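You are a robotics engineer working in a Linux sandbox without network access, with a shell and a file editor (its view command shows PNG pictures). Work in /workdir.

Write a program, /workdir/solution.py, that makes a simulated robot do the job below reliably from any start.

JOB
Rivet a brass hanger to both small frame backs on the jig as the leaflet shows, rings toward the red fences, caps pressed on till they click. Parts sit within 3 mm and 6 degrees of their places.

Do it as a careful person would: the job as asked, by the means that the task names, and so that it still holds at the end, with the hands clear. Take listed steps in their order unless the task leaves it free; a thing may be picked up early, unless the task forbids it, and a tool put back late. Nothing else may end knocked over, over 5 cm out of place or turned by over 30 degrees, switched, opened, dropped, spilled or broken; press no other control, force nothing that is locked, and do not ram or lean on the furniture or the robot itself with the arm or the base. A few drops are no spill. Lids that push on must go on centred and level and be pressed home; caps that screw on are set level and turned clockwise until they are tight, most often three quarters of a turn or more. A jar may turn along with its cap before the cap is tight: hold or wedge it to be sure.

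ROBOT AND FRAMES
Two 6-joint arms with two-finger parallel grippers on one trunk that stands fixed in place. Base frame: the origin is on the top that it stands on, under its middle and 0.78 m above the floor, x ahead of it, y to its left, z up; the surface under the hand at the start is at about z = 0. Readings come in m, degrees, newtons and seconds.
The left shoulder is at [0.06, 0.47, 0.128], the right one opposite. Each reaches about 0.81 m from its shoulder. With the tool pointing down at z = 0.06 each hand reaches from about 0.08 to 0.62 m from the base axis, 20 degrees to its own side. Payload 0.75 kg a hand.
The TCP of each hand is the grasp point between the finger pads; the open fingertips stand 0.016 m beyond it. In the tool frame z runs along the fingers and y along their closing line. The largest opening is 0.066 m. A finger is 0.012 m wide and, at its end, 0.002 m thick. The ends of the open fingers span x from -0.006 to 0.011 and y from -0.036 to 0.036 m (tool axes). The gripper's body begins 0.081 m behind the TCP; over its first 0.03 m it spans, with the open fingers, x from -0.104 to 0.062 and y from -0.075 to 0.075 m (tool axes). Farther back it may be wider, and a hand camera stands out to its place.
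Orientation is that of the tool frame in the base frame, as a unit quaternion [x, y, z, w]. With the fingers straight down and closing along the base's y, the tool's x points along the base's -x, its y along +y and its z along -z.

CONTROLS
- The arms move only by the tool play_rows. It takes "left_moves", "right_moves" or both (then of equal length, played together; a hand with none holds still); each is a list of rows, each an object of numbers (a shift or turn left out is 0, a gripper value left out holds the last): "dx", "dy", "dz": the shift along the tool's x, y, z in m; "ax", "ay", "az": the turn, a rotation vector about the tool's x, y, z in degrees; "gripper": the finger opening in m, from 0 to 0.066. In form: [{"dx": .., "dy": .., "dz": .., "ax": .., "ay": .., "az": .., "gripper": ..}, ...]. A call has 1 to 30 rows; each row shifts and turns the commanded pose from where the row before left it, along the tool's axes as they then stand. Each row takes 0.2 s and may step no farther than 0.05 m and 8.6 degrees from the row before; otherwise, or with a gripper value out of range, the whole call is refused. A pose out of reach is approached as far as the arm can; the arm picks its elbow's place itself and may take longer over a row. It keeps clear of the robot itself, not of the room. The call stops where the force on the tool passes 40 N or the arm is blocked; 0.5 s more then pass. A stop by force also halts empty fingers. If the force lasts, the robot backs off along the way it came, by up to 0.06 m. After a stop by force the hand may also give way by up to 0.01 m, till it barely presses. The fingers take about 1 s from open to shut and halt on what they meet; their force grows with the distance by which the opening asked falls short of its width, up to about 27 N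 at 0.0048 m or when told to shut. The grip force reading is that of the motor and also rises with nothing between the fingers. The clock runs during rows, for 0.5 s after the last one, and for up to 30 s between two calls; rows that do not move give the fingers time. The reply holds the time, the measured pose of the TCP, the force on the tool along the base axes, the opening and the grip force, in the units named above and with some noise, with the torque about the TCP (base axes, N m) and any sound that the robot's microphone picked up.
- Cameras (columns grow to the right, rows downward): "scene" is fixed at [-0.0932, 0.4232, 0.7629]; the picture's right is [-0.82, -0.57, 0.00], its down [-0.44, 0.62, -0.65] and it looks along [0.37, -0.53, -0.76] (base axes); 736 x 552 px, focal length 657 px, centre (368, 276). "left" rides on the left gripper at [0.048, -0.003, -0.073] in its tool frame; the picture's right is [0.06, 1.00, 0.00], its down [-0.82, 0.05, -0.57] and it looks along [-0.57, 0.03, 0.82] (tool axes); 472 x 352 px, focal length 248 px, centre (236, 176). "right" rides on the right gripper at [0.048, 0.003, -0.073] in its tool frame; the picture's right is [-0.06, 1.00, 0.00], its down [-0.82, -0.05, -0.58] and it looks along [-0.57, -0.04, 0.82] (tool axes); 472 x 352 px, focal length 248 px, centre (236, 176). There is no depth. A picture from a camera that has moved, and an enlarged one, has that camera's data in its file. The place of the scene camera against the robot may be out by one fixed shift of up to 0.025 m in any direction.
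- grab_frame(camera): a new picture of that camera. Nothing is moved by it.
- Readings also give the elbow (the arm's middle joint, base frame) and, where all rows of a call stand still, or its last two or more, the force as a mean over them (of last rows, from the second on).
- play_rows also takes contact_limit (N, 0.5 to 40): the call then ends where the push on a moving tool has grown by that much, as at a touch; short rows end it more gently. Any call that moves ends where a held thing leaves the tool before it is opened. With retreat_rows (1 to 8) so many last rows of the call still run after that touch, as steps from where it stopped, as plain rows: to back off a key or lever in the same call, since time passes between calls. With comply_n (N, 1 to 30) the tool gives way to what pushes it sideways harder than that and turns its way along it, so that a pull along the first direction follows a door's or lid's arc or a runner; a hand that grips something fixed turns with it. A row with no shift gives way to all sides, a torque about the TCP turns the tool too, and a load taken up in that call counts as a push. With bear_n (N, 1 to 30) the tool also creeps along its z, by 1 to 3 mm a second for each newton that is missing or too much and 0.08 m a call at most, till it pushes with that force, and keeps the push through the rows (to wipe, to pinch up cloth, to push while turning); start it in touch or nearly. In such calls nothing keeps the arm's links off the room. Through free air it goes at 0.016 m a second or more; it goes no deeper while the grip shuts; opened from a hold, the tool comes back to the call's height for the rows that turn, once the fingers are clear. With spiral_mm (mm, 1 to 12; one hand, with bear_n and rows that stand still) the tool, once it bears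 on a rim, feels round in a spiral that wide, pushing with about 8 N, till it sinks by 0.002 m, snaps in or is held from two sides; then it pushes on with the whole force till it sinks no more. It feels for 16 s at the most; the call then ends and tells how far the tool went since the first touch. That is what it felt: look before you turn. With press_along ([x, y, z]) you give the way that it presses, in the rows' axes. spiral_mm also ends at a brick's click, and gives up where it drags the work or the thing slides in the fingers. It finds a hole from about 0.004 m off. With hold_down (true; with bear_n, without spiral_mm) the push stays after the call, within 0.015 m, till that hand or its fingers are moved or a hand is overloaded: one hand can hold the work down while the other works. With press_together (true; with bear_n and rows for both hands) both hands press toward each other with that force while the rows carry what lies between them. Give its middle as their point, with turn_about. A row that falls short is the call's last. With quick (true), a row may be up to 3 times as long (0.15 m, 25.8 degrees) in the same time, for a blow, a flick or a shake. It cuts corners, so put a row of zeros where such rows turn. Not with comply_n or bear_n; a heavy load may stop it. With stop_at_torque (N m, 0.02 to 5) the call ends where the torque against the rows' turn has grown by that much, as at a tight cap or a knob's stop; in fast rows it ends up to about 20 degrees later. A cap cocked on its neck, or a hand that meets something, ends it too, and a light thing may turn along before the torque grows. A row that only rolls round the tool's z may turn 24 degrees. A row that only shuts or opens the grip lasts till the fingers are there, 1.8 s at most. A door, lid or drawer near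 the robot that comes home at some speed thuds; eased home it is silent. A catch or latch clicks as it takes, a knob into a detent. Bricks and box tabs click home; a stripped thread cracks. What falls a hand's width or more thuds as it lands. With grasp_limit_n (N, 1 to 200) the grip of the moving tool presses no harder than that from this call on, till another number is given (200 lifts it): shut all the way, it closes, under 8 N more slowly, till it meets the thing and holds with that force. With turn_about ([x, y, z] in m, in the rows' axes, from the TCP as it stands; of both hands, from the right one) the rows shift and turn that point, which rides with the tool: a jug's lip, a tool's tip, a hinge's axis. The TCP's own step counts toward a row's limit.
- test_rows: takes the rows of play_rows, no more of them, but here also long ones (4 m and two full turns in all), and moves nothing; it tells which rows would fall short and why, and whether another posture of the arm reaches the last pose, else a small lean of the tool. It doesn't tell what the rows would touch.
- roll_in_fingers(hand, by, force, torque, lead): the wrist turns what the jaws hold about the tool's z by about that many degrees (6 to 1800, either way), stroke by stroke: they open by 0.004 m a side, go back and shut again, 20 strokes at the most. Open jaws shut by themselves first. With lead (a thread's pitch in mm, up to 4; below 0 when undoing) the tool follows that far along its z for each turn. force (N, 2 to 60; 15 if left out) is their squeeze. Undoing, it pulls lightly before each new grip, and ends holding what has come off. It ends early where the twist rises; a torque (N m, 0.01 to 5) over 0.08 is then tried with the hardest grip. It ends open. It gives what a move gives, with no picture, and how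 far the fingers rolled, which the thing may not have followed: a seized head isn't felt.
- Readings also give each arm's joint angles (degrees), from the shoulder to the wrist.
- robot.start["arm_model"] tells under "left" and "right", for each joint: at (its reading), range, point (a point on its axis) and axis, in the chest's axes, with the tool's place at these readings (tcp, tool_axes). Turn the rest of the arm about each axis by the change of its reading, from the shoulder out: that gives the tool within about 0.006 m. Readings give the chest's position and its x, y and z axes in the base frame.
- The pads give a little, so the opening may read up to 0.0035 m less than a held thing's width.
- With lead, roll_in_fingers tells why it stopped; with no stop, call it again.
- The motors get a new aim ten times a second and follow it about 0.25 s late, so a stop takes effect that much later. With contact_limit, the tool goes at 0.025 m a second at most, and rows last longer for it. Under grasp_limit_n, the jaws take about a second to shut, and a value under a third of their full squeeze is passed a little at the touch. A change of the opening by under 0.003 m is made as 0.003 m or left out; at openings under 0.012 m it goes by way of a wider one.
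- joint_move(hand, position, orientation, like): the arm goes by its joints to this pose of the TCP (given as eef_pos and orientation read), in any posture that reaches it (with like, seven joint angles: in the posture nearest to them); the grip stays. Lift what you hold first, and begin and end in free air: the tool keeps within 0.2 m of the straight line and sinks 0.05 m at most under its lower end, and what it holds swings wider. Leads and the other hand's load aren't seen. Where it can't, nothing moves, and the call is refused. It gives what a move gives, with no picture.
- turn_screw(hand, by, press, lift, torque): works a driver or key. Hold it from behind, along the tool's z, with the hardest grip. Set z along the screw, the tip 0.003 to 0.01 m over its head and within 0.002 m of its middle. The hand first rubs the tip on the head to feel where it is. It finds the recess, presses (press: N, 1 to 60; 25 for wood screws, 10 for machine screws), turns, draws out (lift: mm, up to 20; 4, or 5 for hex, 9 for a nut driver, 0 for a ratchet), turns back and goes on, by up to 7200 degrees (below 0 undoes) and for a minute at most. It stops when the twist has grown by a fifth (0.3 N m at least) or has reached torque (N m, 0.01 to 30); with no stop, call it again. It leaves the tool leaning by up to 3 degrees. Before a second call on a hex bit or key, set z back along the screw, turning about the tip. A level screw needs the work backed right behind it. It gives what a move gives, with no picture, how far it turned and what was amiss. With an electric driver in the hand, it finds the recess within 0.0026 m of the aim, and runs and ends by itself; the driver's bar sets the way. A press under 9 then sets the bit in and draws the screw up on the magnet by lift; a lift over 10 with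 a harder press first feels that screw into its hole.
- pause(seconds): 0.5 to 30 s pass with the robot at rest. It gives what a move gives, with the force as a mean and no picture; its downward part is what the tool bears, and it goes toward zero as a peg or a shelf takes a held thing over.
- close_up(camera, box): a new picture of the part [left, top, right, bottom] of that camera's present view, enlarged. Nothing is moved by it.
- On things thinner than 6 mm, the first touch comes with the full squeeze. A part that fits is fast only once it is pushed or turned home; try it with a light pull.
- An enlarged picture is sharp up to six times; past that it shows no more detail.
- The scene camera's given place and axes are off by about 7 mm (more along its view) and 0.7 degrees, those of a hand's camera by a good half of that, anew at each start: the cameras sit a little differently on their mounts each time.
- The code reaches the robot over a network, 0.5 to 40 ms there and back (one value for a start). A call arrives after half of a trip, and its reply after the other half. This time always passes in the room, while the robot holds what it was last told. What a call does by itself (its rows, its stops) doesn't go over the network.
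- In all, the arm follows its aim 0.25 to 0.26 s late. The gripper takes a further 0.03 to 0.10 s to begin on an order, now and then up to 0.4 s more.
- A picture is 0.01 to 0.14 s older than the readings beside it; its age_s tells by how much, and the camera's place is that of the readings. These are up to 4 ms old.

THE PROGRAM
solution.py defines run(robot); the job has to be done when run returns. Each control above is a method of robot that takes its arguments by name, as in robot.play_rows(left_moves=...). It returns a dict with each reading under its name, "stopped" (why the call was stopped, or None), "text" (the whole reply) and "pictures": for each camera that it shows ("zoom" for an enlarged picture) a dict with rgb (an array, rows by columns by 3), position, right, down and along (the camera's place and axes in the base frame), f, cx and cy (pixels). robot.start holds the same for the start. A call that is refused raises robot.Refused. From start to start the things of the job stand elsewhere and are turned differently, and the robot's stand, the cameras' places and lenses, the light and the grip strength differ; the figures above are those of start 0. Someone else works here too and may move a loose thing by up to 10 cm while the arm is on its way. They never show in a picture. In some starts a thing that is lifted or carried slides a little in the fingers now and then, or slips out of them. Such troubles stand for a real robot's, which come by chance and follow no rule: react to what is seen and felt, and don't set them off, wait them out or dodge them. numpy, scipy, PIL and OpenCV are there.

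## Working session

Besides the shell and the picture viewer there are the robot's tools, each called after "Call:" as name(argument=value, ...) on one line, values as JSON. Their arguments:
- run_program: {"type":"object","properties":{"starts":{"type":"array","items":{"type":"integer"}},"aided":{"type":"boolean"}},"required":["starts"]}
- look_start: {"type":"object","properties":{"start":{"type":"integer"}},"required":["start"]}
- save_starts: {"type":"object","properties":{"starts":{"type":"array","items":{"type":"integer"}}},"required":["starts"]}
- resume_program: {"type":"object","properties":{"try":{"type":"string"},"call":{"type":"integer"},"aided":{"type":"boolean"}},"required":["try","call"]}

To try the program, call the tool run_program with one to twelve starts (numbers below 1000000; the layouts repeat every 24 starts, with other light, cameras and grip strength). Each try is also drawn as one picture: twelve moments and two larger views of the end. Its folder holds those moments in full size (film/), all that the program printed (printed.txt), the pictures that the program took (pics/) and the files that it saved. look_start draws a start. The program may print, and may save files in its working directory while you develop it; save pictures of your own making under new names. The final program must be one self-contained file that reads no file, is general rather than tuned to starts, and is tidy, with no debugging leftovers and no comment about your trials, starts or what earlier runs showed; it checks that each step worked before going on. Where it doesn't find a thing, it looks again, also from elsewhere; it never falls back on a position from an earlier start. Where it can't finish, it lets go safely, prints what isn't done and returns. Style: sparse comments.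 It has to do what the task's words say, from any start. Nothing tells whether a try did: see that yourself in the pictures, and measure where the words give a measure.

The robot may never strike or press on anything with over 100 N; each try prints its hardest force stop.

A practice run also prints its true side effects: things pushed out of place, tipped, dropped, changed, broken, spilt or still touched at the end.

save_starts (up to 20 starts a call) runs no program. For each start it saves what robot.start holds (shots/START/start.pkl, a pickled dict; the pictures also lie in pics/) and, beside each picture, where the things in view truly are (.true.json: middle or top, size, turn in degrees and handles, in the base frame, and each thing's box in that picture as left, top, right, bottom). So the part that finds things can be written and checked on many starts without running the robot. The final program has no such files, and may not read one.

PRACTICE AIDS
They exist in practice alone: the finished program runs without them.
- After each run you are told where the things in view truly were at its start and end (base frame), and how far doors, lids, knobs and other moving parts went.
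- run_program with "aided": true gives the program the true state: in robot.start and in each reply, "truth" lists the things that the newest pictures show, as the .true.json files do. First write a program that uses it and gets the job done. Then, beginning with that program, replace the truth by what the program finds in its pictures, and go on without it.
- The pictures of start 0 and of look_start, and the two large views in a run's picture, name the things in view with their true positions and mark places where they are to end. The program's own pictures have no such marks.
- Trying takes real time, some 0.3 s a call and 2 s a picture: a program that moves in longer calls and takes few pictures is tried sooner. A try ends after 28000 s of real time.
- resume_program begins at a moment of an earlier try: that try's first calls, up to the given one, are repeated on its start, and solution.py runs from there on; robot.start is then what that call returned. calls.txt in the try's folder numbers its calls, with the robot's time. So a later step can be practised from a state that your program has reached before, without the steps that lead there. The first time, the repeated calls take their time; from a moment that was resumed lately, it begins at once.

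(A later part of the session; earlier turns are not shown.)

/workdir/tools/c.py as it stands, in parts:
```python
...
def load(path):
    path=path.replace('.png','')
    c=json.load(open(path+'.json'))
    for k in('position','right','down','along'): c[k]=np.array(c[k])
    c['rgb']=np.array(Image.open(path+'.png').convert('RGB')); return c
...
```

```bash
cd /workdir; cat dev/job.py dev/search.py
```

```text
def station(side, z):
    return spot(POCKET_X, side * ANVIL_Y, z)


def turning_spots(room, side):
    """Level places on the stands and anvils within reach of a hand that can serve this side."""
    P = np.array([(x, y, 0) for x, y in ((0, STAND_Y), (-0.025, ANVIL_Y), (-0.025, -ANVIL_Y), (0, -STAND_Y))])
    P[:, 2] = room.level(P)
    return P[int(side < 0):]


def seek(room, shape, side):
    """Find a part: on this side of the jig and round where it was lost, then under the back, then anywhere."""
    home, trail = vec(0.11 if shape is CAP else -0.06, 0.24 * side), vec(9, 9) if room.trail is None else room.trail
    taken = [(station(-side, 0)[:3, 3], 0.035)] + [(vec(0, -side * POST_Y, 0), 0.02)] * (shape is HANGER)
    barren = [(P, 0.01) for P, _ in room.misses if len(room.missed(P)) > 2]
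    near = lambda P: (bell(P, home, (0.08, 0.13)) + 0.05) * (P[..., 1] * side > -0.05) + 20 * bell(P, trail, 0.06)
    T = Search(room, near).find(shape, taken + barren)
    if T is None:
        if shape is RIVET:
            uncover(room, side)
        T = Search(room, lambda P: 0.08 + 5 * bell(P, vec(0, side * STAND_Y), 0.06)).find(shape, taken)
    if T is None:
        raise Trouble(f"no {shape.name} is to be found")
    return T


def fetch(room, shape, side, P):
    """Get a small part into a hand that can stand it upright at P; gives that arm."""
    T = None
    for _ in range(6):
        T = seek(room, shape, side) if T is None else T
        C = apply(T, shape.middle)
        log("found", C * 1e3, round(tilt(T)))
        overhang = distance(vec(*C[:2], ANVIL_Z), room.loose["back", side]) < (0.04 if room.missed(C) else 0.004)
        if shape is RIVET and overhang and C[2] < ANVIL_Z:
            uncover(room, side)
        arm = pick(room, shape, T, P)
        if shape is RIVET and not on_stand(room.loose["back", side][0], side):
            T = set_aright(room, arm, [vec(-0.07, side * 0.305, BOARD_Z)])
            square_back(room, room.arms[side < 0])
        elif upright_holds(room, arm, *arm.held, P, arm.width):
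            return arm
        else:
            T = set_aright(room, arm, turning_spots(room, side))
        T = confirm(room, shape, T, 0.012)
    raise Trouble(f"the {shape.name} will not stand upright")


def inspect(room, shape, T, spread, turns=(0,)):
    """Look closely at a part that should be at T; gives how well it fits, its pose and how far off it is."""
    score, seen = watch(look_at(room, apply(T, shape.middle), 0.14), shape, T, 0.004, spread, turns)
    log("inspect", shape.name, round(score, 2), gap(T, seen)[:3] * 1e3, np.degrees(rotvec(seen[:3, :3])))
    return score, seen, np.hypot(*gap(T, seen)[:2])


def set_rivet(room, side):
    rim = station(side, ANVIL_Z)
    set_on(room, fetch(room, RIVET, side, rim[:3, 3] - 0.003 * Z), POCKET, rim, 0.003)


def rivet_is_set(room, side):
    score, T, off = inspect(room, RIVET, station(side, ANVIL_Z - 0.002), (0.002, 0.002, 0.0003, 0.15, 0.15, 1e-5))
    return score > 0.5 and off < 0.0025 and tilt(T) < 4


def set_back(room, side):
    arm, watcher = room.arms[::side]
    T = square_back(room, arm)
    look_at(room, vec(0.01, side * ANVIL_Y, TIP_Z), 0.24, [watcher], (-90, -60, -120))
    sight_jig(watcher, watcher.look(), False, room.in_sight)
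    score, tip = watch(watcher, STUB, station(side, TIP_Z), 0.003, LEVEL)
    log("tip", round(score, 2), tip[:3, 3] * 1e3)
    if score < 0.3 and not rivet_is_set(room, side):
        carry_out(room, side, set_rivet, rivet_is_set)
    if score < 0.3:
        raise Trouble("the rivet is not to be seen in its pocket")
    take_back(room, arm, T, spot(0, side * ANVIL_Y, ANVIL_Z))
    lay_back(room, arm, watcher, tip[:3, 3])


def back_is_set(room, side):
    home = spot(0, side * ANVIL_Y, ANVIL_Z)
    arm = look_at(room, vec(0, side * ANVIL_Y, BACK_Z), 0.25, yaws=(-90, -60, -120))
    view = arm.look()
    score, T = recognise(view, BACK, [home], 0.005, FREE)
    sharp, _ = watch(arm, CROWN, station(side, TIP_Z), 0.003, LEVEL)
    log("inspect back", round(score, 2), gap(home, T)[:3] * 1e3, np.degrees(rotvec(T[:3, :3])), round(sharp, 2))
    return min(score, sharp) > 0.4 and np.linalg.norm(gap(home, T)[:3]) < 0.006 and tilt(T) < 2.8


def set_hanger(room, side):
    post, tip = spot(PEG_X, side * POST_Y, POST_Z), station(side, TIP_Z)
    room.loose.pop(("hanger", side), None)
    score, T, _ = inspect(room, HANGER, post, FLAT)
    if score < 0.35:
        room.trail = post[:3, 3] if room.trail is None else room.trail
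        T = seek(room, HANGER, side)
    set_on(room, pick(room, HANGER, T, tip[:3, 3] - 0.0062 * Z), STUB, tip, 0.0062)
    square_hanger(room, side)


def come_over(room, arm, P, ways, width, lean_cost):
    """Bring the fingertips over a place, facing the easiest of these ways; gives the pose that has them there."""
    options = [(strain(room, arm, tip_at(facing(*way), P), width, 0), way) for way in ways]
    room.park(room.other(arm))
    for _, way in sorted((cost + way[1] * lean_cost, way) for cost, way in options if cost is not None):
        G = tip_at(facing(*way), P)
        if room.reach(arm, shifted(G, 0.015 * Z), G, grip=width):
            return G
    raise Trouble(f"the {arm.side} hand cannot get over the rivet")


def see_hanger(room, side, spread):
    """The pose of the hanger on this side's rivet, or None."""
    score, T, off = inspect(room, HANGER, station(side, BACK_Z), spread, range(-15, 16, 3))
    return T if score > 0.3 and off < 0.003 else None


def square_hanger(room, side):
    """Swing a hanger about its rivet till it points at the fence, by closing the fingers lightly on its ring."""
    arm, ways = room.arms[side < 0], list(itertools.product([0], (0, 6, 12), (0, 180)))
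    for _ in range(3):
        T = see_hanger(room, side, FLAT)
        if T is None or abs(heading(T[:3, 0])) < 3:
            return
        G = come_over(room, arm, T[:3, 3] + (0.027, 0, 0.002), ways, 0.048, 0.03)
        at = arm.poise(G, TIP, 0.004, 5e-4)
        arm.follow([at(0.002), at(0)], free=False)
        arm.grip(0, 8)
        log("square", gap(G, arm.tool())[:3] * 1e3, arm.width, G[:3, 2])
        release(arm)


def hanger_is_set(room, side):
    T = see_hanger(room, side, FREE)
    return T is not None and T[2, 3] < BACK_Z + 0.004 and tilt(T) < 8 and abs(heading(T[:3, 0])) < 4.5


def set_cap(room, side):
    tip = station(side, TIP_Z)
    arm = fetch(room, CAP, side, tip[:3, 3] - 0.007 * Z)
    room.clicks[side] = arm.clicks
    set_on(room, arm, STUB, tip, 0.007)


def see_cap(room, side):
    """The top of the cap on this side's rivet, or None."""
    score, T, off = inspect(room, CAP, station(side, TIP_Z - 0.0065), (0.002, 0.002, 0.0005, 0.05, 0.05, 1e-5))
    return apply(T, (0, 0, 0.01)) if score > 0.4 and off < 0.003 and tilt(T) < 12 else None


def cap_is_set(room, side):
    return see_cap(room, side) is not None


def press_cap(room, side):
    """Bear on the cap with the shut fingertips, harder step by step, till it clicks; upright, or they would slide."""
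    top = see_cap(room, side)
    if top is None:
        carry_out(room, side, set_cap, cap_is_set)
        raise Trouble("the cap was not on its rivet")
    arm = min(room.arms[side < 0:], key=lambda arm: np.linalg.norm(arm.tool()[:3, 3] - top))
    G = come_over(room, arm, top, itertools.product(range(0, 360, 30), (0, 6), (-90, 90)), 0, 1)
    at = arm.poise(G, TIP, 0.002, 6e-4)
    arm.follow([at(0), at(-0.002)], free=False)
    for force in (8, 14, 19, 24, 28, 32, 34):
        slid = np.hypot(*(apply(arm.tool(), TIP) - top)[:2]) > 0.0035
        if slid or arm.clicks > room.clicks[side] or arm.press(TIP, force):
            break
        log("press", force, (apply(arm.tool(), TIP) - top) * 1e3, arm.force)
    arm.move(shifted(arm.tool(), 0.025 * Z), 0.008)


def cap_is_home(room, side):
    return room.arms[0].clicks > room.clicks[side] and cap_is_set(room, side)


def ring_is_square(room, side):
    T = see_hanger(room, side, FLAT)
    return T is not None and abs(heading(T[:3, 0])) < 4


def put_down(room, arm):
    """Set down what a hand holds, on a level place if there is a way to one."""
    shape, H = arm.held
    if shape is BACK:
        return put_back(room, arm, stand_place(arm.sign))
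    if shape is not HANGER:
        with contextlib.suppress(Trouble):
            return set_aright(room, arm, turning_spots(room, arm.sign))
    lowest = np.vstack([apply(arm.tool() @ H, shape.points), apply(arm.tool(), finger_points(arm.width))])[:, 2].min()
    foot = vec(*apply(arm.tool() @ H, shape.middle)[:2], lowest - 0.001)
    for P in sorted(turning_spots(room, 1), key=lambda P: np.linalg.norm(P - foot)):
        G = shifted(arm.tool(), P - foot)
        if room.reach(arm, shifted(G, 0.015 * Z), G):
            room.trail = P
            arm.follow(arm.line(G, 0.005), free=False)
            break
    release(arm)


def recover(room):
    """After a mishap: set down what is held or note where it was lost, and get the hands free."""
    for arm in room.arms:
        shape, H = arm.held or (None, None)
        try:
            if shape:
                room.trail = (arm.tool() @ H)[:3, 3]
                if arm.grip(0, 200 if shape is BACK else 15) > 0.001:
                    put_down(room, arm)
            arm.held = None
            if room.hand_room(arm.tool(), arm.width) < 0.015:
                release(arm)
        except MISHAPS as trouble:
            print(trouble)
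            log("TROUBLE in recover", trouble)
            arm.held = None
            arm.grip(min(OPEN, arm.width + SPARE))
        if shape is BACK:
            room.loose.setdefault(("back", arm.sign), slab(spot(*room.trail[:2], ANVIL_Z)))


def carry_out(room, side, action, check):
    """Repeat an action till it is seen to have worked, from one side or another."""
    room.trail = None
    for _ in range(8):
        log("-----", action.__name__, side)
        for stage in (action, check, check):
            try:
                if stage(room, side) and stage is check:
                    return True
            except MISHAPS as trouble:
                print(trouble)
                log("TROUBLE", trouble, [f.name for f in traceback.extract_tb(trouble.__traceback__)][1:])
                recover(room)
    return False


STEPS = (((-1, 1), [("rivet in its pocket", set_rivet, rivet_is_set)]),
         ((1, -1), [("frame back on the rivet", set_back, back_is_set)]),
         ((1, -1), [("hanger on the rivet", set_hanger, hanger_is_set)]),
         ((-1, 1), [("cap on the rivet", set_cap, cap_is_set), ("cap pressed home", press_cap, cap_is_home),
                    ("ring toward the fence", square_hanger, ring_is_square)]))


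def run(robot):
    robot = Recorder(robot)
    room = Room([Arm(robot, "left"), Arm(robot, "right")])
    undone = {side: [name for _, steps in STEPS for name, _, _ in steps] for side in (1, -1)}
    try:
        prepare(room)
        for sides, steps in STEPS:
            for side, (name, action, check) in itertools.product(sides, steps):
                if undone[side][0] == name and carry_out(room, side, action, check):
                    undone[side].remove(name)
        for arm in room.arms:
            room.park(arm)
    except MISHAPS as trouble:
        print(trouble)
        log("TROUBLE in run", trouble)
    for arm in room.arms:
        if undone[arm.sign]:
            print(f"Not done on the {arm.side}: {', '.join(undone[arm.sign])}.")
    log("END", undone)


def floors(room, view, C, slack):
    """Where the line of sight through C meets something that a part could lie on, or passes it within slack."""
    P = np.array([view.on_level(view.project(C), z + 0.006) - 0.006 * Z for z in FLOORS])
    return P[np.any(np.abs(room.level(P[:, None] + slack * vec(X, Y, -X, -Y)) - P[:, 2:]) < 0.002, 1)]


def likeness(view, shape, T, score):
    """An edge score weighed by the look of polished steel: grey where it is bright, shaded, standing out all round."""
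    if shape is HANGER:
        return score
    mask, mm = np.zeros(view.rgb.shape[:2], np.uint8), view.f * 0.001 / apply(inv(view.T), T[:3, 3])[2]
    for rims in zip(shape.rims, shape.rims[1:]):
        pixels = view.project(apply(T, np.vstack(rims)[:, :3]))
        cv2.fillConvexPoly(mask, cv2.convexHull(pixels.round().astype(np.int32)), 1)
    inner, outer = (cv2.distanceTransform(m, cv2.DIST_L2, 3) / mm for m in (mask, 1 - mask))
    clear, uv = view.clear(1), view.project(apply(T, shape.points))
    core, ring = np.array([inner > 1.3, np.abs(outer - 1.6) < 0.9]) & (clear > 0)
    if min(core.sum(), ring.sum()) < 10 * mm ** 2:
        return 0
    image = np.log(cv2.GaussianBlur(view.rgb, (0, 0), mm / 6) + 15)
    light = image.mean(2)
    colour = np.median(image[core & (light >= np.percentile(light[core], 60))], 0)
    contrast = np.percentile(np.linalg.norm(image[ring] - colour, axis=1), 15)
    slope = np.hypot(*np.gradient(light)) * mm
    lustre = min(1, contrast / 0.4) + np.clip((np.median(slope[core]) - np.median(slope[ring])) / 0.04, 0, 1)
    grey, whole = np.interp(np.ptp(colour), (0.2, 0.35), (1, 0)), np.mean(view.inside(uv) * sample(clear, uv))
    return score * (1 + grey) / 2 + 0.15 * (grey * whole * lustre - 1) * (shape is CAP)


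def identify(room, arm, shape, C, span):
    """How a part near C lies and how sure that is; not at all where another kind of part fits better."""
    view = arm.zoom(C, 1.1 * shape.radius + span)

    def fit(kind, slack, wary):
        return max((recognise(view, kind, [shifted(rest, P) for rest in kind.rests()], span + slack / 3, FLAT, wary)
                    for P in floors(room, view, C, slack)), key=lambda f: f[0], default=(0, None))

    score, T = fit(shape, 0.004, 0.5 if shape is CAP else 1)
    sure = likeness(view, shape, T, score) if score > 0.15 else 0
    rival = fit(CAP if shape is RIVET else RIVET, 0.012, 1)[0] if sure > 0.15 and shape is not HANGER else 0
    T is None or keep_view("watch", view, (shape.name, T, score)) or log("identify", shape.name, np.round([sure, score, rival], 2), apply(T, shape.middle) * 1e3, round(tilt(T)), round(heading(T[:3, 2])), truth_near(arm.robot, C))
    return sure * (score >= rival), T


def confirm(room, shape, T, span):
    """The pose of a part near T as seen from close by, or None. A lying cap is viewed endways to tell its ends."""
    C = apply(T, shape.middle)
    endways = dict(yaws=(0, 180, -35, 35, -145, 145), leans=(25, 10, -10), along=heading(T[:3, 2]))
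    for reach in (0.13, 0.18):
        try:
            arm = look_at(room, C, reach, **endways if shape is CAP and lies(T) else {})
        except Trouble:
            continue
        score, seen = identify(room, arm, shape, C, span)
        if score > (0.29 if shape is CAP else 0.25):
            return seen
    return None


def scan(room, view, shape):
    """The places at which a picture seems to show a part, each after its score."""
    P = patch(-0.3, 0.3, -0.52, 0.52, 0, 0.04)
    P[:, 2] = room.level(P)
    near = view.inside(view.project(P), -25) & (P[:, 2] < 0.07) & (np.linalg.norm(P - view.T[:3, 3], axis=1) < 0.36)
    rests, places = shape.rests(20), []
    found = [f for place in P[near] for f in match(view, shape, [shifted(T, place) for T in rests], 0.023, 1)]
    for score, T in sorted(found, key=lambda f: -f[0]):
        C = apply(T, shape.middle)
        if len(places) < 24 and all(np.linalg.norm(view.project(C) - view.project(D)) > 22 for _, D in places):
            places.append((likeness(view, shape, T, score), C))
    keep_view("scan", view, (shape.name, sorted(places, key=lambda p: -p[0])[:8]))
    return places


def bell(P, middle, spread):
    return np.exp(-0.5 * (((P[..., :2] - middle[:2]) / spread) ** 2).sum(-1))


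class Search:
    """Looks over the bench bit by bit, always where most of the likely places are still unseen."""

    def __init__(self, room, likely):
        self.room, self.likely, self.tried = room, likely, set()
        P = patch(-0.26, 0.24, -0.48, 0.48, 0, 0.015)
        P[:, 2] = room.level(P) + 0.005
        self.cells = P[P[:, 2] < 0.07]
        self.weight = likely(self.cells)

    def covered(self, arm, T, sight):
        u, v = (arm.lens.pixel(apply(inv(T @ arm.mount), self.cells)) / arm.lens.size).T
        return sight & (np.abs(u - 0.5) < 0.47) & (v > 0.04) & (v < np.where(np.abs(u - 0.5) < 0.13, 0.46, 0.31))

    def advance(self):
        """Go to the next place to look from; gives the arm that is there, or None when little is left to see."""
        options = []
        for eye in patch(-0.2, 0.16, -0.4, 0.4, 0.25, 0.06):
            sight = (np.linalg.norm((self.cells - eye)[:, :2], axis=1) < 0.2) & self.room.in_sight(eye, self.cells)
            for arm, yaw, lean in itertools.product(self.room.arms, range(0, 360, 45), (-10, 10)):
                key, T = (arm.side, *eye, yaw, lean), tip_at(facing(yaw, lean), eye, arm.mount[:3, 3])
                if key not in self.tried and arm.sign * eye[1] > -0.02:
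                    options.append((self.weight @ self.covered(arm, T, sight), key, arm, T, sight))
        for gain, key, arm, T, sight in sorted(options, key=lambda o: -o[0]):
            self.tried.add(key)
            if gain > 1 and self.room.visit(arm, T):
                self.weight[self.covered(arm, arm.tool(), sight)] *= 0.08
                return arm
        return None

    def find(self, shape, skip):
        """The pose of a part, other than one at the places to skip (middle and radius), or None."""
        for k, arm in enumerate(iter(self.advance, None)):
            log("survey", arm.side, (arm.tool() @ arm.mount)[:3, 3] * 1e3, round(heading(-arm.tool()[:3, 0])))
            w, h = arm.lens.size * 0.53
            views = [arm.enlarge((x, 0, x + w, h)) for x in (0, arm.lens.size[0] - w)]
            places = sorted((p for view in views for p in scan(self.room, view, shape)), key=lambda p: -p[0])
            places = [C for _, C in places
                      if self.likely(C) > 0.02 and all(np.hypot(*(C - P)[:2]) > r for P, r in skip)]
            fits = []
            for C in places[:7]:
                fits.append(identify(self.room, arm, shape, C, 0.005))
                if fits[-1][0] > 0.33:
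                    break
            score, T = max(fits, key=lambda f: f[0], default=(0, None))
            if score > max(0.17, 0.22 - 0.02 * k):
                closer = confirm(self.room, shape, T, 0.008)
                if closer is not None or score > 0.4:
                    return T if closer is None else closer
                skip = skip + [(apply(T, shape.middle), 0.004)]
        return None
```

```bash
cd /workdir; cat dev/small.py; cat tools/mk.sh dev/stop.py dev/inject*.py; cat dev/dbg.py
```

```text
LEVEL = (0.002, 0.002, 0.0001, 1e-5, 1e-5, 1e-5)
FLAT = (0.003, 0.003, 0.0001, 0.002, 0.002, 0.1)
PLUMB = (0.003, 0.003, 0.001, 0.002, 0.002, 0.1)
FREE = (0.003, 0.003, 0.003, 0.1, 0.1, 0.1)


def tilt(T):
    return np.degrees(np.arccos(np.clip(T[2, 2], -1, 1)))


def lies(T):
    return abs(T[2, 2]) < 0.7


def heading(v):
    return np.degrees(np.arctan2(v[1], v[0]))


def watch(arm, shape, T, span, spread=FLAT, turns=(0,)):
    view = arm.zoom(apply(T, shape.middle), 1.1 * shape.radius + span)
    score, T = recognise(view, shape, [T @ pose(turn(Z, a), np.zeros(3)) for a in turns], span, spread)
    keep_view("watch", view, (shape.name, T, score))
    return score, T


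def look_at(room, P, reach, arms=None, yaws=(-40, -90, 0, 90, -140, 45), leans=(0, 20, 40), along=0):
    """Bring the nearest camera that can get there to a fresh view of a place; gives its arm."""
    for arm in sorted(arms or room.arms, key=lambda arm: np.linalg.norm(arm.tool()[:3, 3] - P)):
        for lean, yaw in itertools.product(leans, yaws):
            T = aimed(arm, facing(along + arm.sign * yaw, lean), P, reach)
            fresh = np.linalg.norm(gap(arm.tool(), T)[3:]) > 0.1
            if fresh and room.in_sight((T @ arm.mount)[:3, 3], P[None] + 0.002 * Z)[0] and room.visit(arm, T):
                return arm
    raise Trouble("there is no place to look from")


def strain(room, arm, T, width, margin):
    """How awkward a pose is for precise work, 0 at best; None where it will not do."""
    free = room.hand_room(T, width, floor=False)
    q = arm.posture(T) if free > margin else None
    if q is None or q[2] < 0.6 or arm.solve(shifted(T, 0.035 * Z), q) is None or room.arm_room(arm, q) < 0.005:
        return None
    elbow = np.interp(q[2], (0.6, 0.8, 1, 2.5, 3), (2.8, 0.4, 0, 0, 2.5))
    return max(0, 1 - free / 0.008) ** 2 * 3 + elbow + max(0, 0.6 - q[4]) * 2 + 0.05 * abs(q[5])


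def endwise(T, R):
    return abs(T[:3, 2] @ R[:, 1]) > 0.7


def slant(T, R):
    return np.degrees(np.arccos(np.clip(-R[:, 2] @ T[:3, 2], -1, 1)))


def waist_of(shape, T, R):
    """The two rims between which fingers with axes R hold a part; a rivet is taken by its head from that side."""
    return shape.profile[1:3] if shape is RIVET and slant(T, R) > 132 else shape.waist


def girth(shape, T, R):
    return 0.018 if shape is HANGER else shape.profile[-1, 1] if endwise(T, R) else 2 * waist_of(shape, T, R)[0, 0]


def pinch(shape, T, R):
    """The tool pose with axes R whose fingertips best cover the waist of a part at T, and how well (0 to 1)."""
    if shape is HANGER:
        return tip_at(R, apply(T, (0.011, 0, -0.0025 * (abs(T[2, 3] - POST_Z) < 0.003)))), 1
    (radius, s0), (_, s1) = waist_of(shape, T, R)
    P = apply(T, shape.points)
    waist = apply(T, np.outer(np.linspace(s0, s1, 12), Z))
    wider = P[np.hypot(*shape.points[:, :2].T) > radius + 0.001][:0 if endwise(T, R) else None]
    lowest = P[:, 2].min() + (0.0025 if not lies(T) else 0 if len(wider) else 0.0015) + 0.005 * abs(R[2, 0])
    ahead, heights = np.meshgrid(np.arange(-0.008, 0.0081, 0.0005), lowest + np.arange(0, 0.006, 0.0005))
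    tips = waist.mean(0) * (1, 1, 0) + np.outer(ahead, np.cross(R[:, 1], Z)) + np.outer(heights, Z)

    def depth(points):
        x, _, z = np.moveaxis((points - tips[:, None]) @ R, -1, 0)
        return np.minimum(-z, 0.005 - 0.36 * z - np.abs(x))

    cover = np.sqrt(np.clip(depth(waist) / 0.006, 0, 1)).mean(1)
    if len(wider):
        cover *= depth(wider).max(1) < (-0.0022 if lies(T) else -0.003)
    return tip_at(R, tips[cover.argmax()]), cover.max()


def beside(shape, H, R, P):
    """The tool pose from which the camera sees P past the held part."""
    return tip_at(R, P + 0.018 * Z - unit(R[:, 0] * (1, 1, 0)) * (0.017 if shape is HANGER else 0.013), H[:3, 3])


def upright_holds(room, arm, shape, H, P, width):
    """The tool axes with which a held part can be stood upright at P, each after its strain, the best first."""
    level = rot(np.cross(H[:3, 2], Z) * np.radians(tilt(H)) / max(1e-9, np.hypot(*H[:2, 2])))
    holds = [H[:3, :3].T] if shape is HANGER else [turn(Z, yaw) @ level for yaw in range(0, 360, 15)]
    options = [(strain(room, arm, tip_at(R, P, H[:3, 3]), width + SPARE, 0.0003), R) for R in holds
               if R[2, 2] < -0.6 and arm.posture(beside(shape, H, R, P)) is not None]
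    return sorted((o for o in options if o[0] is not None), key=lambda o: o[0])


def squeeze_in(room, shape, T, G):
    """The opening and the shift off centre with which the fingers get down beside a part, and the cost; or None."""
    R = G[:3, :3]
    width, extent = girth(shape, T, R), 2 * np.abs(apply(inv(G) @ T, shape.points)[:, 1]).max() * lies(T)
    for spare, aside, cost in ((SPARE, 0, 0), (0.005, 0, 2), (0.005, 0.0025, 3), (0.005, -0.0025, 3)):
        opening, shift = max(width + spare, extent + 0.003), aside * np.cross(R[:, 1], Z)
        if room.hand_room(shifted(G, shift), opening, floor=False) > spare / 8:
            return opening, shift, cost
    return None


def grasps(room, arm, shape, T, P):
    """Ways to take a part that is bound for P, with their cost; if it isn't upright, so that the wrist can right it."""
    if shape is HANGER:
        ways = itertools.product([heading(T[:3, 0])], range(-20, 21, 10))
    elif lies(T):
        ways = itertools.product(heading(T[:3, 2]) + np.arange(0, 360, 15), range(-45, 46, 5))
    else:
        ways = itertools.product(range(0, 360, 15), (-45, -35, -25, -12, 0, 12, 25, 35, 45))
    C, onward = apply(T, shape.middle), {}
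    for R in itertools.starmap(facing, ways):
        G, cover = pinch(shape, T, R)
        eye = (shifted(G, 0.01 * Z) @ arm.mount)[:3, 3]
        fit = cover > 0.15 and room.in_sight(eye, C[None])[0] and squeeze_in(room, shape, T, G)
        cost = strain(room, arm, shifted(G, fit[1]), fit[0], 0) if fit else None
        if cost is not None:
            H, askew = inv(G) @ T, np.arcsin(min(1, abs(R[:, 1] @ T[:3, 2])))
            lean = tuple(np.round(H[:3, 2], 1))
            if lean not in onward:
                onward[lean] = min([4] + [o[0] for o in upright_holds(room, arm, shape, H, P, girth(shape, T, R))])
            cost += fit[2] + onward[lean] + 3 * sum(abs(line @ R[:, 1]) > 0.85 for line in room.missed(C))
            cost += slant(T, R) / 30 + max(0, 0.5 - cover) * 4
            cost += 8 * np.sin(askew) + 12 * max(0, np.sin(2 * askew) - 0.5)
            yield cost, arm, R, *fit[:2]


def in_hand(arm, level=None):
    """Look where the held part is now, for it may slide or swing between the pads, or stand on something at a level."""
    (shape, H), tool = arm.held, arm.tool()
    if arm.width < 0.003:
        raise Trouble(f"the {shape.name} has left the hand")
    T, C = tool @ H, apply(tool @ H, shape.middle)
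    view = arm.zoom(C, 1.1 * shape.radius + 0.004)
    fits = [recognise(view, shape, [T], 0.004, LEVEL)]
    others = [] if level is None else [([shifted(T, (level - T[2, 3]) * Z)], LEVEL, 0.05)]
    if shape is not RIVET:
        swing, lead = (48, 0.06) if shape is CAP else (24, 0.14)
        swung = [tip_at(turn(tool[:3, 1], a) @ T[:3, :3], C, shape.middle) for a in range(-swing, swing + 1, 8)]
        others.append((swung, FREE, lead))
    for guesses, spread, lead in others:
        score, seen = recognise(view, shape, guesses, 0.004, spread)
        fits.append(((score - lead) * (score > 0.4), seen))
    score, T = max(fits, key=lambda f: f[0])
    keep_view("watch", view, (shape.name, T, score))
    log("in hand", np.round([f[0] for f in fits], 2), arm.width, gap(H, inv(tool) @ T)[:3] * 1e3, round(tilt(T)), truth_near(arm.robot, apply(T, shape.middle)), round(apply(T, shape.middle)[2] * 1e3))
    if score > 0.25 and abs(gap(H, inv(tool) @ T)[1]) < 0.002:
        arm.held = shape, inv(tool) @ T
    return arm.held[1]


def pick(room, shape, T, P):
    """Take a small part, rather with the hand on the side of its goal P; gives the arm that has it."""
    options = [o for arm in room.arms for o in grasps(room, arm, shape, T, P)]
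    options.sort(key=lambda o: o[0] + (o[1].sign * P[1] < 0) * (1 if P[1] > 0 else 5))
    C = room.trail = apply(T, shape.middle)
    higher = (0, 0.0015, -0.001)[len(room.missed(C)) % 3]
    for _, arm, R, opening, shift in options[:30]:
        G, width = shifted(pinch(shape, T, R)[0], shift), girth(shape, T, R)
        room.park(room.other(arm))
        if room.reach(arm, shifted(G, 0.022 * Z), G, grip=opening):
            break
    else:
        room.misses.append((C, np.zeros(3)))
        raise Trouble(f"the {shape.name} is out of reach")
    room.misses.append((C, R[:, 1]))
    on_floor = abs(apply(G, TIP)[2] - room.level(apply(G, TIP))) < 0.001 + 0.005 * abs(R[2, 0])
    score, seen = watch(arm, shape, T, 0.006, FLAT if lies(T) else PLUMB)
    log("pick", arm.side, shape.name, round(tilt(T)), round(heading(-R[:, 0])), round(180 - tilt(pose(R, Z))), endwise(T, R), round(opening * 1e3), shift * 1e3, "seen", round(score, 2), gap(T, seen)[:3] * 1e3)
    if score < 0.2:
        raise Trouble(f"the {shape.name} is no longer where it was")
    if lies(T) or shape is HANGER:
        R = turn(Z, np.degrees(gap(T, seen)[5])) @ R
    G = shifted(pinch(shape, seen, R)[0], shift + higher * Z)
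    at = arm.poise(G, TIP, 0.004, 8e-4)
    arm.follow([at(0.002), at(-0.0012 * on_floor)], free=False)
    log("at", gap(G, arm.tool())[:3] * 1e3)
    if abs(arm.grip(0, 15) + 0.001 - width) > 0.002:
        log("width", arm.width)
        release(arm)
        raise Trouble(f"the fingers missed the {shape.name}")
    H = inv(arm.tool()) @ seen
    across = H[:3, 1 if shape is HANGER else 2]
    wanted = np.sign(across[1]) * Y if shape is HANGER or endwise(T, R) else unit(across * (1, 0, 1))
    waist = 0.011 * X if shape is HANGER else waist_of(shape, T, R)[:, 1].mean() * Z
    arm.held = shape, tip_at(rot(np.cross(across, wanted)) @ H[:3, :3], apply(H, waist) * (1, 0, 1), waist)
    in_hand(arm)
    arm.move(shifted(arm.tool(), 0.025 * Z), 0.01)
    in_hand(arm)
    room.misses.pop()
    return arm


def release(arm):
    arm.grip(min(OPEN, arm.width + SPARE))
    arm.held = None
    arm.move(shifted(arm.tool(), 0.022 * Z), 0.008)


def set_aright(room, arm, spots):
    """Put a held part down as nearly upright as the wrist allows, or else lying so that the next grip can right it."""
    (shape, H), options, width = arm.held, [], arm.width + SPARE
    for P, yaw, lean in itertools.product(spots, range(0, 360, 15), range(-60, 61, 10)):
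        R = facing(yaw, lean)
        T = pose(R, np.zeros(3)) @ H
        stands = tilt(T) < shape.topples
        if not stands and abs(tilt(T) - shape.lying) > 25:
            continue
        low = min(apply(T, shape.points)[:, 2].min(), (finger_points(width) @ R[2]).min())
        G = pose(R, P + (0.0008 - low) * Z - apply(T, shape.middle) * (1, 1, 0))
        rest = shifted(shape.resting(np.eye(3) if stands else turn(Z, heading(T[:3, 2])) @ turn(Y, shape.lying)), P)
        cost = strain(room, arm, G, width, 0.0003)
        if cost is not None and not stands:
            again = [strain(room, arm, pinch(shape, rest, facing(heading(T[:3, 2]) + a, b))[0], width, 0.0003)
                     for a, b in ((0, -40), (180, 40))]
            cost += 8 + min([5] + [more for more in again if more is not None])
        if cost is not None:
            options.append((cost + abs(tilt(T) - tilt(rest)) / 15, G, rest))
    for _, G, rest in sorted(options, key=lambda o: o[0])[:12]:
        if room.reach(arm, shifted(G, 0.015 * Z), G):
            break
    else:
        raise Trouble(f"no way to turn the {shape.name} over")
    at = arm.poise(G, TIP, 0.003, 0.001)
    arm.follow([at(0.001), at(0)], free=False)
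    log("aright", round(tilt(arm.tool() @ H)), rest[:3, 3], gap(G, arm.tool())[:3] * 1e3)
    room.trail = apply(rest, shape.middle)
    release(arm)
    return rest


def set_on(room, arm, mark, T, depth):
    """Find a mark near T, lower the held part along its axis to some depth below it, and let go."""
    for _ in range(4):
        (shape, H), P = arm.held, T[:3, 3]
        for _, R in upright_holds(room, arm, shape, H, P - (depth - 0.002 * (shape is HANGER)) * Z, arm.width)[:8]:
            if room.reach(arm, beside(shape, H, R, P), tip_at(R, P, H[:3, 3])):
                break
        else:
            raise Trouble(f"the {shape.name} cannot be brought to its place in this grip")
        score, seen = watch(arm, mark, T, 0.004, LEVEL)
        log("target", round(score, 2), gap(T, seen)[:3] * 1e3)
        if score < 0.25:
            raise Trouble(f"the {mark.name} is not to be seen")
        P = room.trail = seen[:3, 3]
        H = in_hand(arm)
        if tilt(R @ H[:3, :3]) > 7:
            continue
        origin = H[:3, 3]
        arm.move(tip_at(R, P + 0.009 * Z, origin), 0.01)
        at = arm.poise(tip_at(R, P, origin), origin, 0.002, 5e-4)
        arm.follow([at(-h) for h in np.linspace(0, depth, 4)], free=False)
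        short = apply(arm.tool(), origin)[2] - P[2] + depth
        if mark is STUB and 0.002 < short < depth - 0.001:
            arm.follow([at(-depth - 0.002)], free=False)
        now = arm.tool() @ (in_hand(arm, P[2]) if mark is STUB else H)
        off = now[:3, 3] - P
        log("down", round(short * 1e3, 1), off * 1e3, round(tilt(now)), arm.force)
        if np.hypot(*off[:2]) < (0.0015 if mark is POCKET else 0.003 * (off[2] < -0.5 * depth and tilt(now) < 12)):
            return release(arm)
        arm.move(shifted(arm.tool(), 0.015 * Z), 0.005)
        in_hand(arm)
    raise Trouble(f"the {shape.name} does not go on")
#!/bin/bash
cd /workdir/dev; cat geo.py const.py dbg.py arm.py vis.py shapes.py plan.py setup.py small.py search.py backs.py job.py "$@" > ../solution.py; python3 -m py_compile ../solution.py


STEPS = ()


_play = Arm.play
PLAN = {}
def _inject(self, rows, **options):
    if not PLAN:
        rng = np.random.default_rng(int(abs(np.sum(self.robot.start["left_eef_pos"]) + np.sum(self.robot.start["right_force"])) * 1e4))
        PLAN.update({"frame back": [rng.integers(2), rng.uniform(0.05, 0.9)], "hanger": [rng.integers(2), rng.uniform(0.05, 0.9)]})
        if rng.uniform() < 0.5:
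            PLAN.update({"frame back": [9, 0], "rivet": [rng.integers(2), rng.uniform(0.05, 0.9)], "cap": [rng.integers(2), rng.uniform(0.05, 0.9)]})
        log("PLAN", PLAN)
    name = self.held[0].name if self.held else None
    far = np.linalg.norm([[r.get(k, 0) for k in ("dx", "dy", "dz")] for r in rows], axis=1).sum()
    if name in PLAN and far > 0.06:
        PLAN[name][0] -= 1
        if PLAN[name][0] == -1:
            n = max(1, int(PLAN[name][1] * (len(rows) - 4)))
            _play(self, rows[:n], **options)
            log("INJECT", name, (self.tool() @ self.held[1])[:3, 3] * 1e3)
            _play(self, [{"gripper": float(self.width + 0.012)}, {}] + [{"dz": -0.025}] * (name == "frame back") + [{}] * 2)
            reply = dict(_play(self, [{"gripper": 0.0}, {}, {}]))
            reply["stopped"] = "the held thing left the tool"
            return reply
    return _play(self, rows, **options)
Arm.play = _inject


_holds = upright_holds
def upright_holds(room, arm, shape, H, P, width):
    return [(c, turn(Z, (7 if P[1] > 0 else -11) * (shape is HANGER)) @ R) for c, R in _holds(room, arm, shape, H, P, width)]


_holds = upright_holds
def upright_holds(room, arm, shape, H, P, width):
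    return [(c, turn(Z, (7 if P[1] > 0 else -8) * (shape is HANGER)) @ R) for c, R in _holds(room, arm, shape, H, P, width)]


square_hanger = lambda room, side: None
STEPS[2][1][0] = ("hanger on the rivet", set_hanger, lambda room, side: see_hanger(room, side, FREE) is not None)


import pickle, time, traceback
np.set_printoptions(precision=2, suppress=True, linewidth=200)
LOGFILE, RECORD = [], []
def log(*a):
    if not LOGFILE: LOGFILE.append(open('log.txt', 'w'))
    print(f"[{len(RECORD)}]", *a, file=LOGFILE[0], flush=True)


class Recorder:
    def __init__(self, robot):
        self.robot, self.start, self.Refused, self.truth = robot, robot.start, robot.Refused, robot.start.get("truth")
        self.file, self.seen = open("record.pkl", "wb"), {}
        pickle.dump(robot.start, self.file)

    def __getattr__(self, name):
        def call(**k):
            reply = getattr(self.robot, name)(**k)
            RECORD.append(name)
            light = dict(reply, pictures={n: dict(p, rgb=None) for n, p in (reply.get("pictures") or {}).items()})
            pickle.dump((name, k, light), self.file); self.file.flush()
            self.truth = reply.get("truth") or self.truth
            for o in reply.get("truth") or []:
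                self.seen = {k: v for k, v in self.seen.items() if k[0] != o["name"] or np.linalg.norm(np.subtract(k[1], o["centre"])) > 0.01}
                self.seen[o["name"], tuple(o["centre"])] = o
            if reply.get("stopped") or reply.get("heard"):
                log("REPLY", reply.get("stopped"), reply.get("heard"))
            return reply
        return call


def keep(name, thing):
    with open("kept.pkl", "ab") as f:
        pickle.dump((len(RECORD), name, thing), f)


def keep_view(name, view, extra=None):
    keep(name, (dict(vars(view), rgb=cv2.imencode('.png', view.rgb.astype(np.uint8))[1]), extra))


KNOWN = {}
def true_things(robot, *names):
    jig = np.array([o for o in robot.start["truth"] if o["name"] == "riveting jig"][0]["centre"]) * (1, 1, 0)
    for o in robot.start["truth"] * (not KNOWN) + robot.truth:
        KNOWN[o["name"], tuple(np.round(o["centre"], 2))] = o
    return [(o, np.array(o["centre"]) - jig) for o in KNOWN.values() if o["name"] in names]


SEEN = {}
def truth_near(robot, C):
    if not robot.start.get("truth"):
        return ""
    jig = np.array([o for o in robot.start["truth"] if o["name"] == "riveting jig"][0]["centre"]) * (1, 1, 0)
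    things = [(np.linalg.norm((np.array(o["centre"]) - jig - C)[:2]), o) for o in robot.seen.values() if o["name"] in ("press rivet", "rivet cap", "brass hanger")]
    d, o = min(things, key=lambda t: t[0], default=(1, None))
    return f"{o['name'].split()[1]} z{o['centre'][2] * 1e3:.0f} t{o['tilt']} d{d * 1e3:.0f}" if d < 0.015 else "-"


def diagnose(arm, view, shape, T):
    score, F = recognise(view, shape, [T], 0.003, FREE)
    return f"free {score:.2f} {gap(T, F)[:3] * 1e3} {np.degrees(gap(T, F)[3:]).round()} {truth_near(arm.robot, apply(T, shape.middle))} z{apply(T, shape.middle)[2] * 1e3:.0f}"
```

```bash
cd /workdir; python3 - <<'E'
import pickle, glob
f=sorted(glob.glob('shots/*/start.pkl'))[0]
s=pickle.load(open(f,'rb'))
print(s['arm_model']['left'])
print([k for k in s])
E
ls runs | tail -20; cat tools/lg.sh; cat tools/backerr.py; cat dev/shapes.py | head -120
```

```text
{'at': [39.56, 2.54, 0.01, 86.23, 0.05, 92.07, 39.28], 'range': [[-175.0, 175.0], [-104.0, 70.0], [0.0, 0.0], [2.0, 178.0], [-175.0, 175.0], [-105.0, 126.0], [-175.0, 175.0]], 'point': [[0.06, 0.47, -0.048], [0.06, 0.47, 0.0], [0.06, 0.47, 0.0], [0.1161, 0.4236, 0.2971], [0.2703, 0.2963, 0.3014], [0.3473, 0.2326, 0.3035], [0.3461, 0.2335, 0.1988]], 'axis': [[0.0, 0.0, -1.0], [0.6369, 0.771, 0.0], [0.0, 0.0, 0.0], [0.6369, 0.771, 0.0], [-0.7708, 0.6367, -0.0215], [0.6369, 0.7709, -0.0008], [0.0118, -0.0087, 0.9999]], 'slides': [False, False, False, False, False, False, False], 'tcp': [0.3451, 0.2344, 0.1038], 'tool_axes': [[-0.9999, 0.0041, 0.011], [0.0042, 1.0, 0.0086], [-0.011, 0.0087, -0.9999]]}
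['stopped', 'text', 'clock', 'left_eef_pos', 'left_orientation', 'left_force', 'left_moment', 'left_gripper_width', 'left_grip_force', 'left_joint angles', 'left_elbow', 'right_eef_pos', 'right_orientation', 'right_force', 'right_moment', 'right_gripper_width', 'right_grip_force', 'right_joint angles', 'right_elbow', 'chest position', 'chest axes', 'pictures', 'arm_model']
033_start319
034_start145
034_start146
034_start153
034_start31
034_start319
034_start43
035_start336
035_start337
035_start338
035_start339
035_start340
035_start341
035_start342
035_start343
035_start344
035_start345
035_start346
035_start347
036_start343
#!/bin/bash
r=$1; shift
for s in "$@"; do echo "== $s"; grep -v "sight \|resync\|offsets\|skip\|^  File\|^    \|^Traceback\|^$" /workdir/runs/${r}_start$s/log.txt | cut -c1-200; done
import os; os.environ['MODS']='geo const arm'
exec(open('/workdir/tools/lib.py').read())
import glob,re
rows={1:[],-1:[]}
for f in sorted(glob.glob('/workdir/runs/*/log.txt')):
    run=f.split('/')[-2]
    if int(run[:3]) not in map(int,sys.argv[1:]): continue
    R=unpickle(f.replace('log.txt','record.pkl'))
    if not R[0].get('truth'): continue
    jig=np.array([o for o in R[0]['truth'] if o['name']=='riveting jig'][0]['centre'])*(1,1,0)
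    for l in open(f):
        m=re.match(r'\[(\d+)\] ----- \w+ (-?1)',l)
        if m: side=int(m[2])
        m=re.match(r'\[(\d+)\] inspect back \S+ \[(.*?)\] \[(.*?)\]',l)
        if m:
            d,a=np.array(m[2].split(),float),np.array(m[3].split(),float)
            o=min((o for o in R[int(m[1])][2]['truth'] if o['name']=='small frame back'),key=lambda o:abs(o['centre'][1]-jig[1]-side*ANVIL_Y))
            t=(o['centre']-jig-(0,side*ANVIL_Y,0))*1e3
            rows[side].append((t[0],t[1],o['yaw']+90,d[0]-t[0],d[1]-t[1],a[2]-o['yaw']-90))
for s,r in rows.items(): r=np.array(r); print(s,len(r),'true x y yaw | meas err x y yaw: mean',r.mean(0),'sd',r.std(0),'max',abs(r).max(0))


class Turned:
    """A part with a round outline. Its rims are radius and height in mm, and whether the rim is sharp."""

    def __init__(self, name, rims, waist, lying, topples):
        self.name, self.lying, self.topples = name, lying, topples
        self.profile, self.sharp = np.array(rims)[:, :2] / 1000, [rim[2] for rim in rims]
        self.middle, self.radius, self.grain = vec(0, 0, self.profile[[0, -1], 1].mean()), 0.011, 1.7e-4
        self.waist = self.profile[waist:waist + 2]
        self.rims = [circle(vec(0, 0, z), r, 2 * int(4 + 3000 * r)) for r, z in self.profile]
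        self.points = np.vstack(self.rims)[:, :3]

    def edges(self, T, eye):
        """The sharp rims in sight and the silhouette."""
        rows = [np.column_stack([rim, np.full(len(rim), sharp)]) for rim, sharp in zip(self.rims, self.sharp)]
        eye = apply(inv(T), eye)
        rho, toward = np.hypot(*eye[:2]), np.arctan2(eye[1], eye[0])
        for (r0, z0), (r1, z1) in zip(self.profile, self.profile[1:]):
            ratio = (r0 + (eye[2] - z0) * (r1 - r0) / (z1 - z0)) / rho if z1 - z0 > 0.0012 else 1
            for a in (toward + np.arccos(ratio), toward - np.arccos(ratio)) if abs(ratio) < 0.999 else ():
                out = vec(np.cos(a), np.sin(a), 0)
                side = segment(r0 * out + z0 * Z, r1 * out + z1 * Z, 0.001 * np.linalg.norm(eye) / rho)
                rows.append(np.column_stack([side, np.ones(len(side))]))
        M = np.vstack(rows)
        steps = np.outer((1, -1), np.geomspace(3e-4, 0.016, 12))[..., None, None]
        ray = M[:, :3] + steps * unit(eye - M[:, :3])
        within = np.interp(ray[..., 2], *self.profile.T[::-1], -1, -1) - np.hypot(ray[..., 0], ray[..., 1])
        before, behind = within.max(1) > 3e-5
        return carried(T, M[~before & (~behind | (M[:, 9] > 0)), :9])

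    def rests(self, step=10):
        """The poses in which it can lie at the origin."""
        tilts = [(self.lying, a) for a in range(0, 360, step)] + [(0, 0)] + [(180, 0)] * (self.lying == 90)
        return [self.resting(turn(Z, a) @ turn(Y, tilt)) for tilt, a in tilts]

    def resting(self, R):
        return pose(R, -R @ self.middle * (1, 1, 0) - (self.points @ R[2]).min() * Z)


class Ring:
    """A round edge, such as the rim of a pocket."""

    middle, radius, grain = np.zeros(3), 0.011, 1.7e-4

    def __init__(self, name, radius):
        self.name, self.rim = name, circle(np.zeros(3), radius, int(12 + 6000 * radius))

    def edges(self, T, eye):
        return carried(T, self.rim)


class Back:
    """A frame back: the origin is the middle of its underside, x points to the end with the hole."""

    name, middle, radius, grain = "frame back", vec(0, 0, 0.003), 0.1, 5e-4
    half, hole = vec(0.09, 0.05, 0.0015), vec(POCKET_X, 0, 0.003)
    points = box_points(-half, half, 0.012) + 0.0015 * Z

    def edges(self, T, eye, sharp=False):
        """The outline; sharp leaves out the sides whose face shows, where the edge is seen double."""
        eye, corners = apply(inv(T), eye), [self.half * c for c in ((-1, -1, 0), (1, -1, 0), (1, 1, 0), (-1, 1, 0))]
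        rows = []
        for a, b in zip(corners, corners[1:] + corners):
            top = 0.003 * Z * (np.cross(b - a, eye - a)[2] > 0)
            if top.any() or not sharp:
                rows.append(segment(a + top, b + top, 0.004, WOOD))
        return carried(T, np.vstack(rows))


class Hanger:
    """A hanger: the origin is under the middle of its hole, x points to the ring."""

    name, middle, radius, grain = "hanger", vec(0.017, 0, 0.002), 0.026, 2e-4
    points = box_points(vec(-0.009, -0.014, 0), vec(0.043, 0.014, 0.006), 0.007)

    def __init__(self):
        end = circle(0.0015 * Z, 0.009, 48)
        self.tab = np.vstack([circle(0.0015 * Z, 0.00363, 24), end[end[:, 0] < 0]]
                             + [segment((0, y, 0.0015), (0.017, y, 0.0015), 0.0012) for y in (-0.009, 0.009)])
        ring = vec((23.4, -13.1, 3), (31.3, -13.1, 3), (40.1, -7.2, 3), (42, 0, 3)) / 1000
        ring = np.vstack([ring, ring[-2::-1] * (1, -1, 1)])
        self.rods = [(vec(0.021, -0.008, 0.003), vec(0.021, 0.008, 0.003), 0.003)]
        self.rods += [(a, b, 0.00115) for a, b in zip(ring, ring[1:])]

    def edges(self, T, eye):
        eye, rows = apply(inv(T), eye), [self.tab]
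        for a, b, radius in self.rods:
            out = radius * unit(np.cross(b - a, eye - a))
            rows += [segment(a + side, b + side, 0.0022) for side in (out, -out)]
        return carried(T, np.vstack(rows))

    def rests(self, step=10):
        return [tip_at(turn(Z, a), np.zeros(3), self.middle * (1, 1, 0)) for a in range(0, 360, step // 2)]


RIVET = Turned("rivet", [(6.1, 0, 1), (7, 0.7, 0), (7, 1.7, 1), (3, 1.7, 1), (3, 12.8, 0), (1.9, 14.5, 1)], 3, 110, 40)
CAP = Turned("cap", [(3.35, 0, 1), (7.1, 0, 1), (7.1, 7.6, 0), (5.95, 9.4, 1), (3, 10, 0)], 1, 90, 35)
STUB = Turned("rivet's tip", [(3, -7.5, 0), (3, -1.7, 0), (1.9, 0, 1)], 0, 90, 0)
POCKET, HOLE, CROWN = Ring("pocket", POCKET_R), Ring("hole", 0.0038), Ring("rivet's end", 0.0019)
BACK, HANGER = Back(), Hanger()


def shrunk(view, k):
    small = copy.copy(view)
    small.size = np.round(view.size * min(1, k))
    k = small.size[0] / view.size[0]
    small.f, small.c = view.f * k, (view.c + 0.5) * k - 0.5
    small.rgb = cv2.resize(view.rgb, tuple(small.size.astype(int)), interpolation=cv2.INTER_AREA)
    return small


def edge_field(view):
    """Sharp edges as vectors of their doubled angle; soft shading and shadows drop out."""
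    image = cv2.GaussianBlur(view.rgb, (0, 0), 0.7)
    gx, gy = (cv2.Sobel(image, cv2.CV_32F, *d) / 8 for d in ((1, 0), (0, 1)))
    power = (gx * gx + gy * gy).sum(2) + 1e-6
    ridge = np.maximum(np.sqrt(power) - cv2.GaussianBlur(np.sqrt(power), (0, 0), 2.5), 0) ** 2
    weight = ridge / (ridge + 1 + 2 * np.percentile(power, 25)) * view.clear(1) / power
    return np.dstack([(gx * gx - gy * gy).sum(2), (2 * gx * gy).sum(2)]) * weight[..., None]
```

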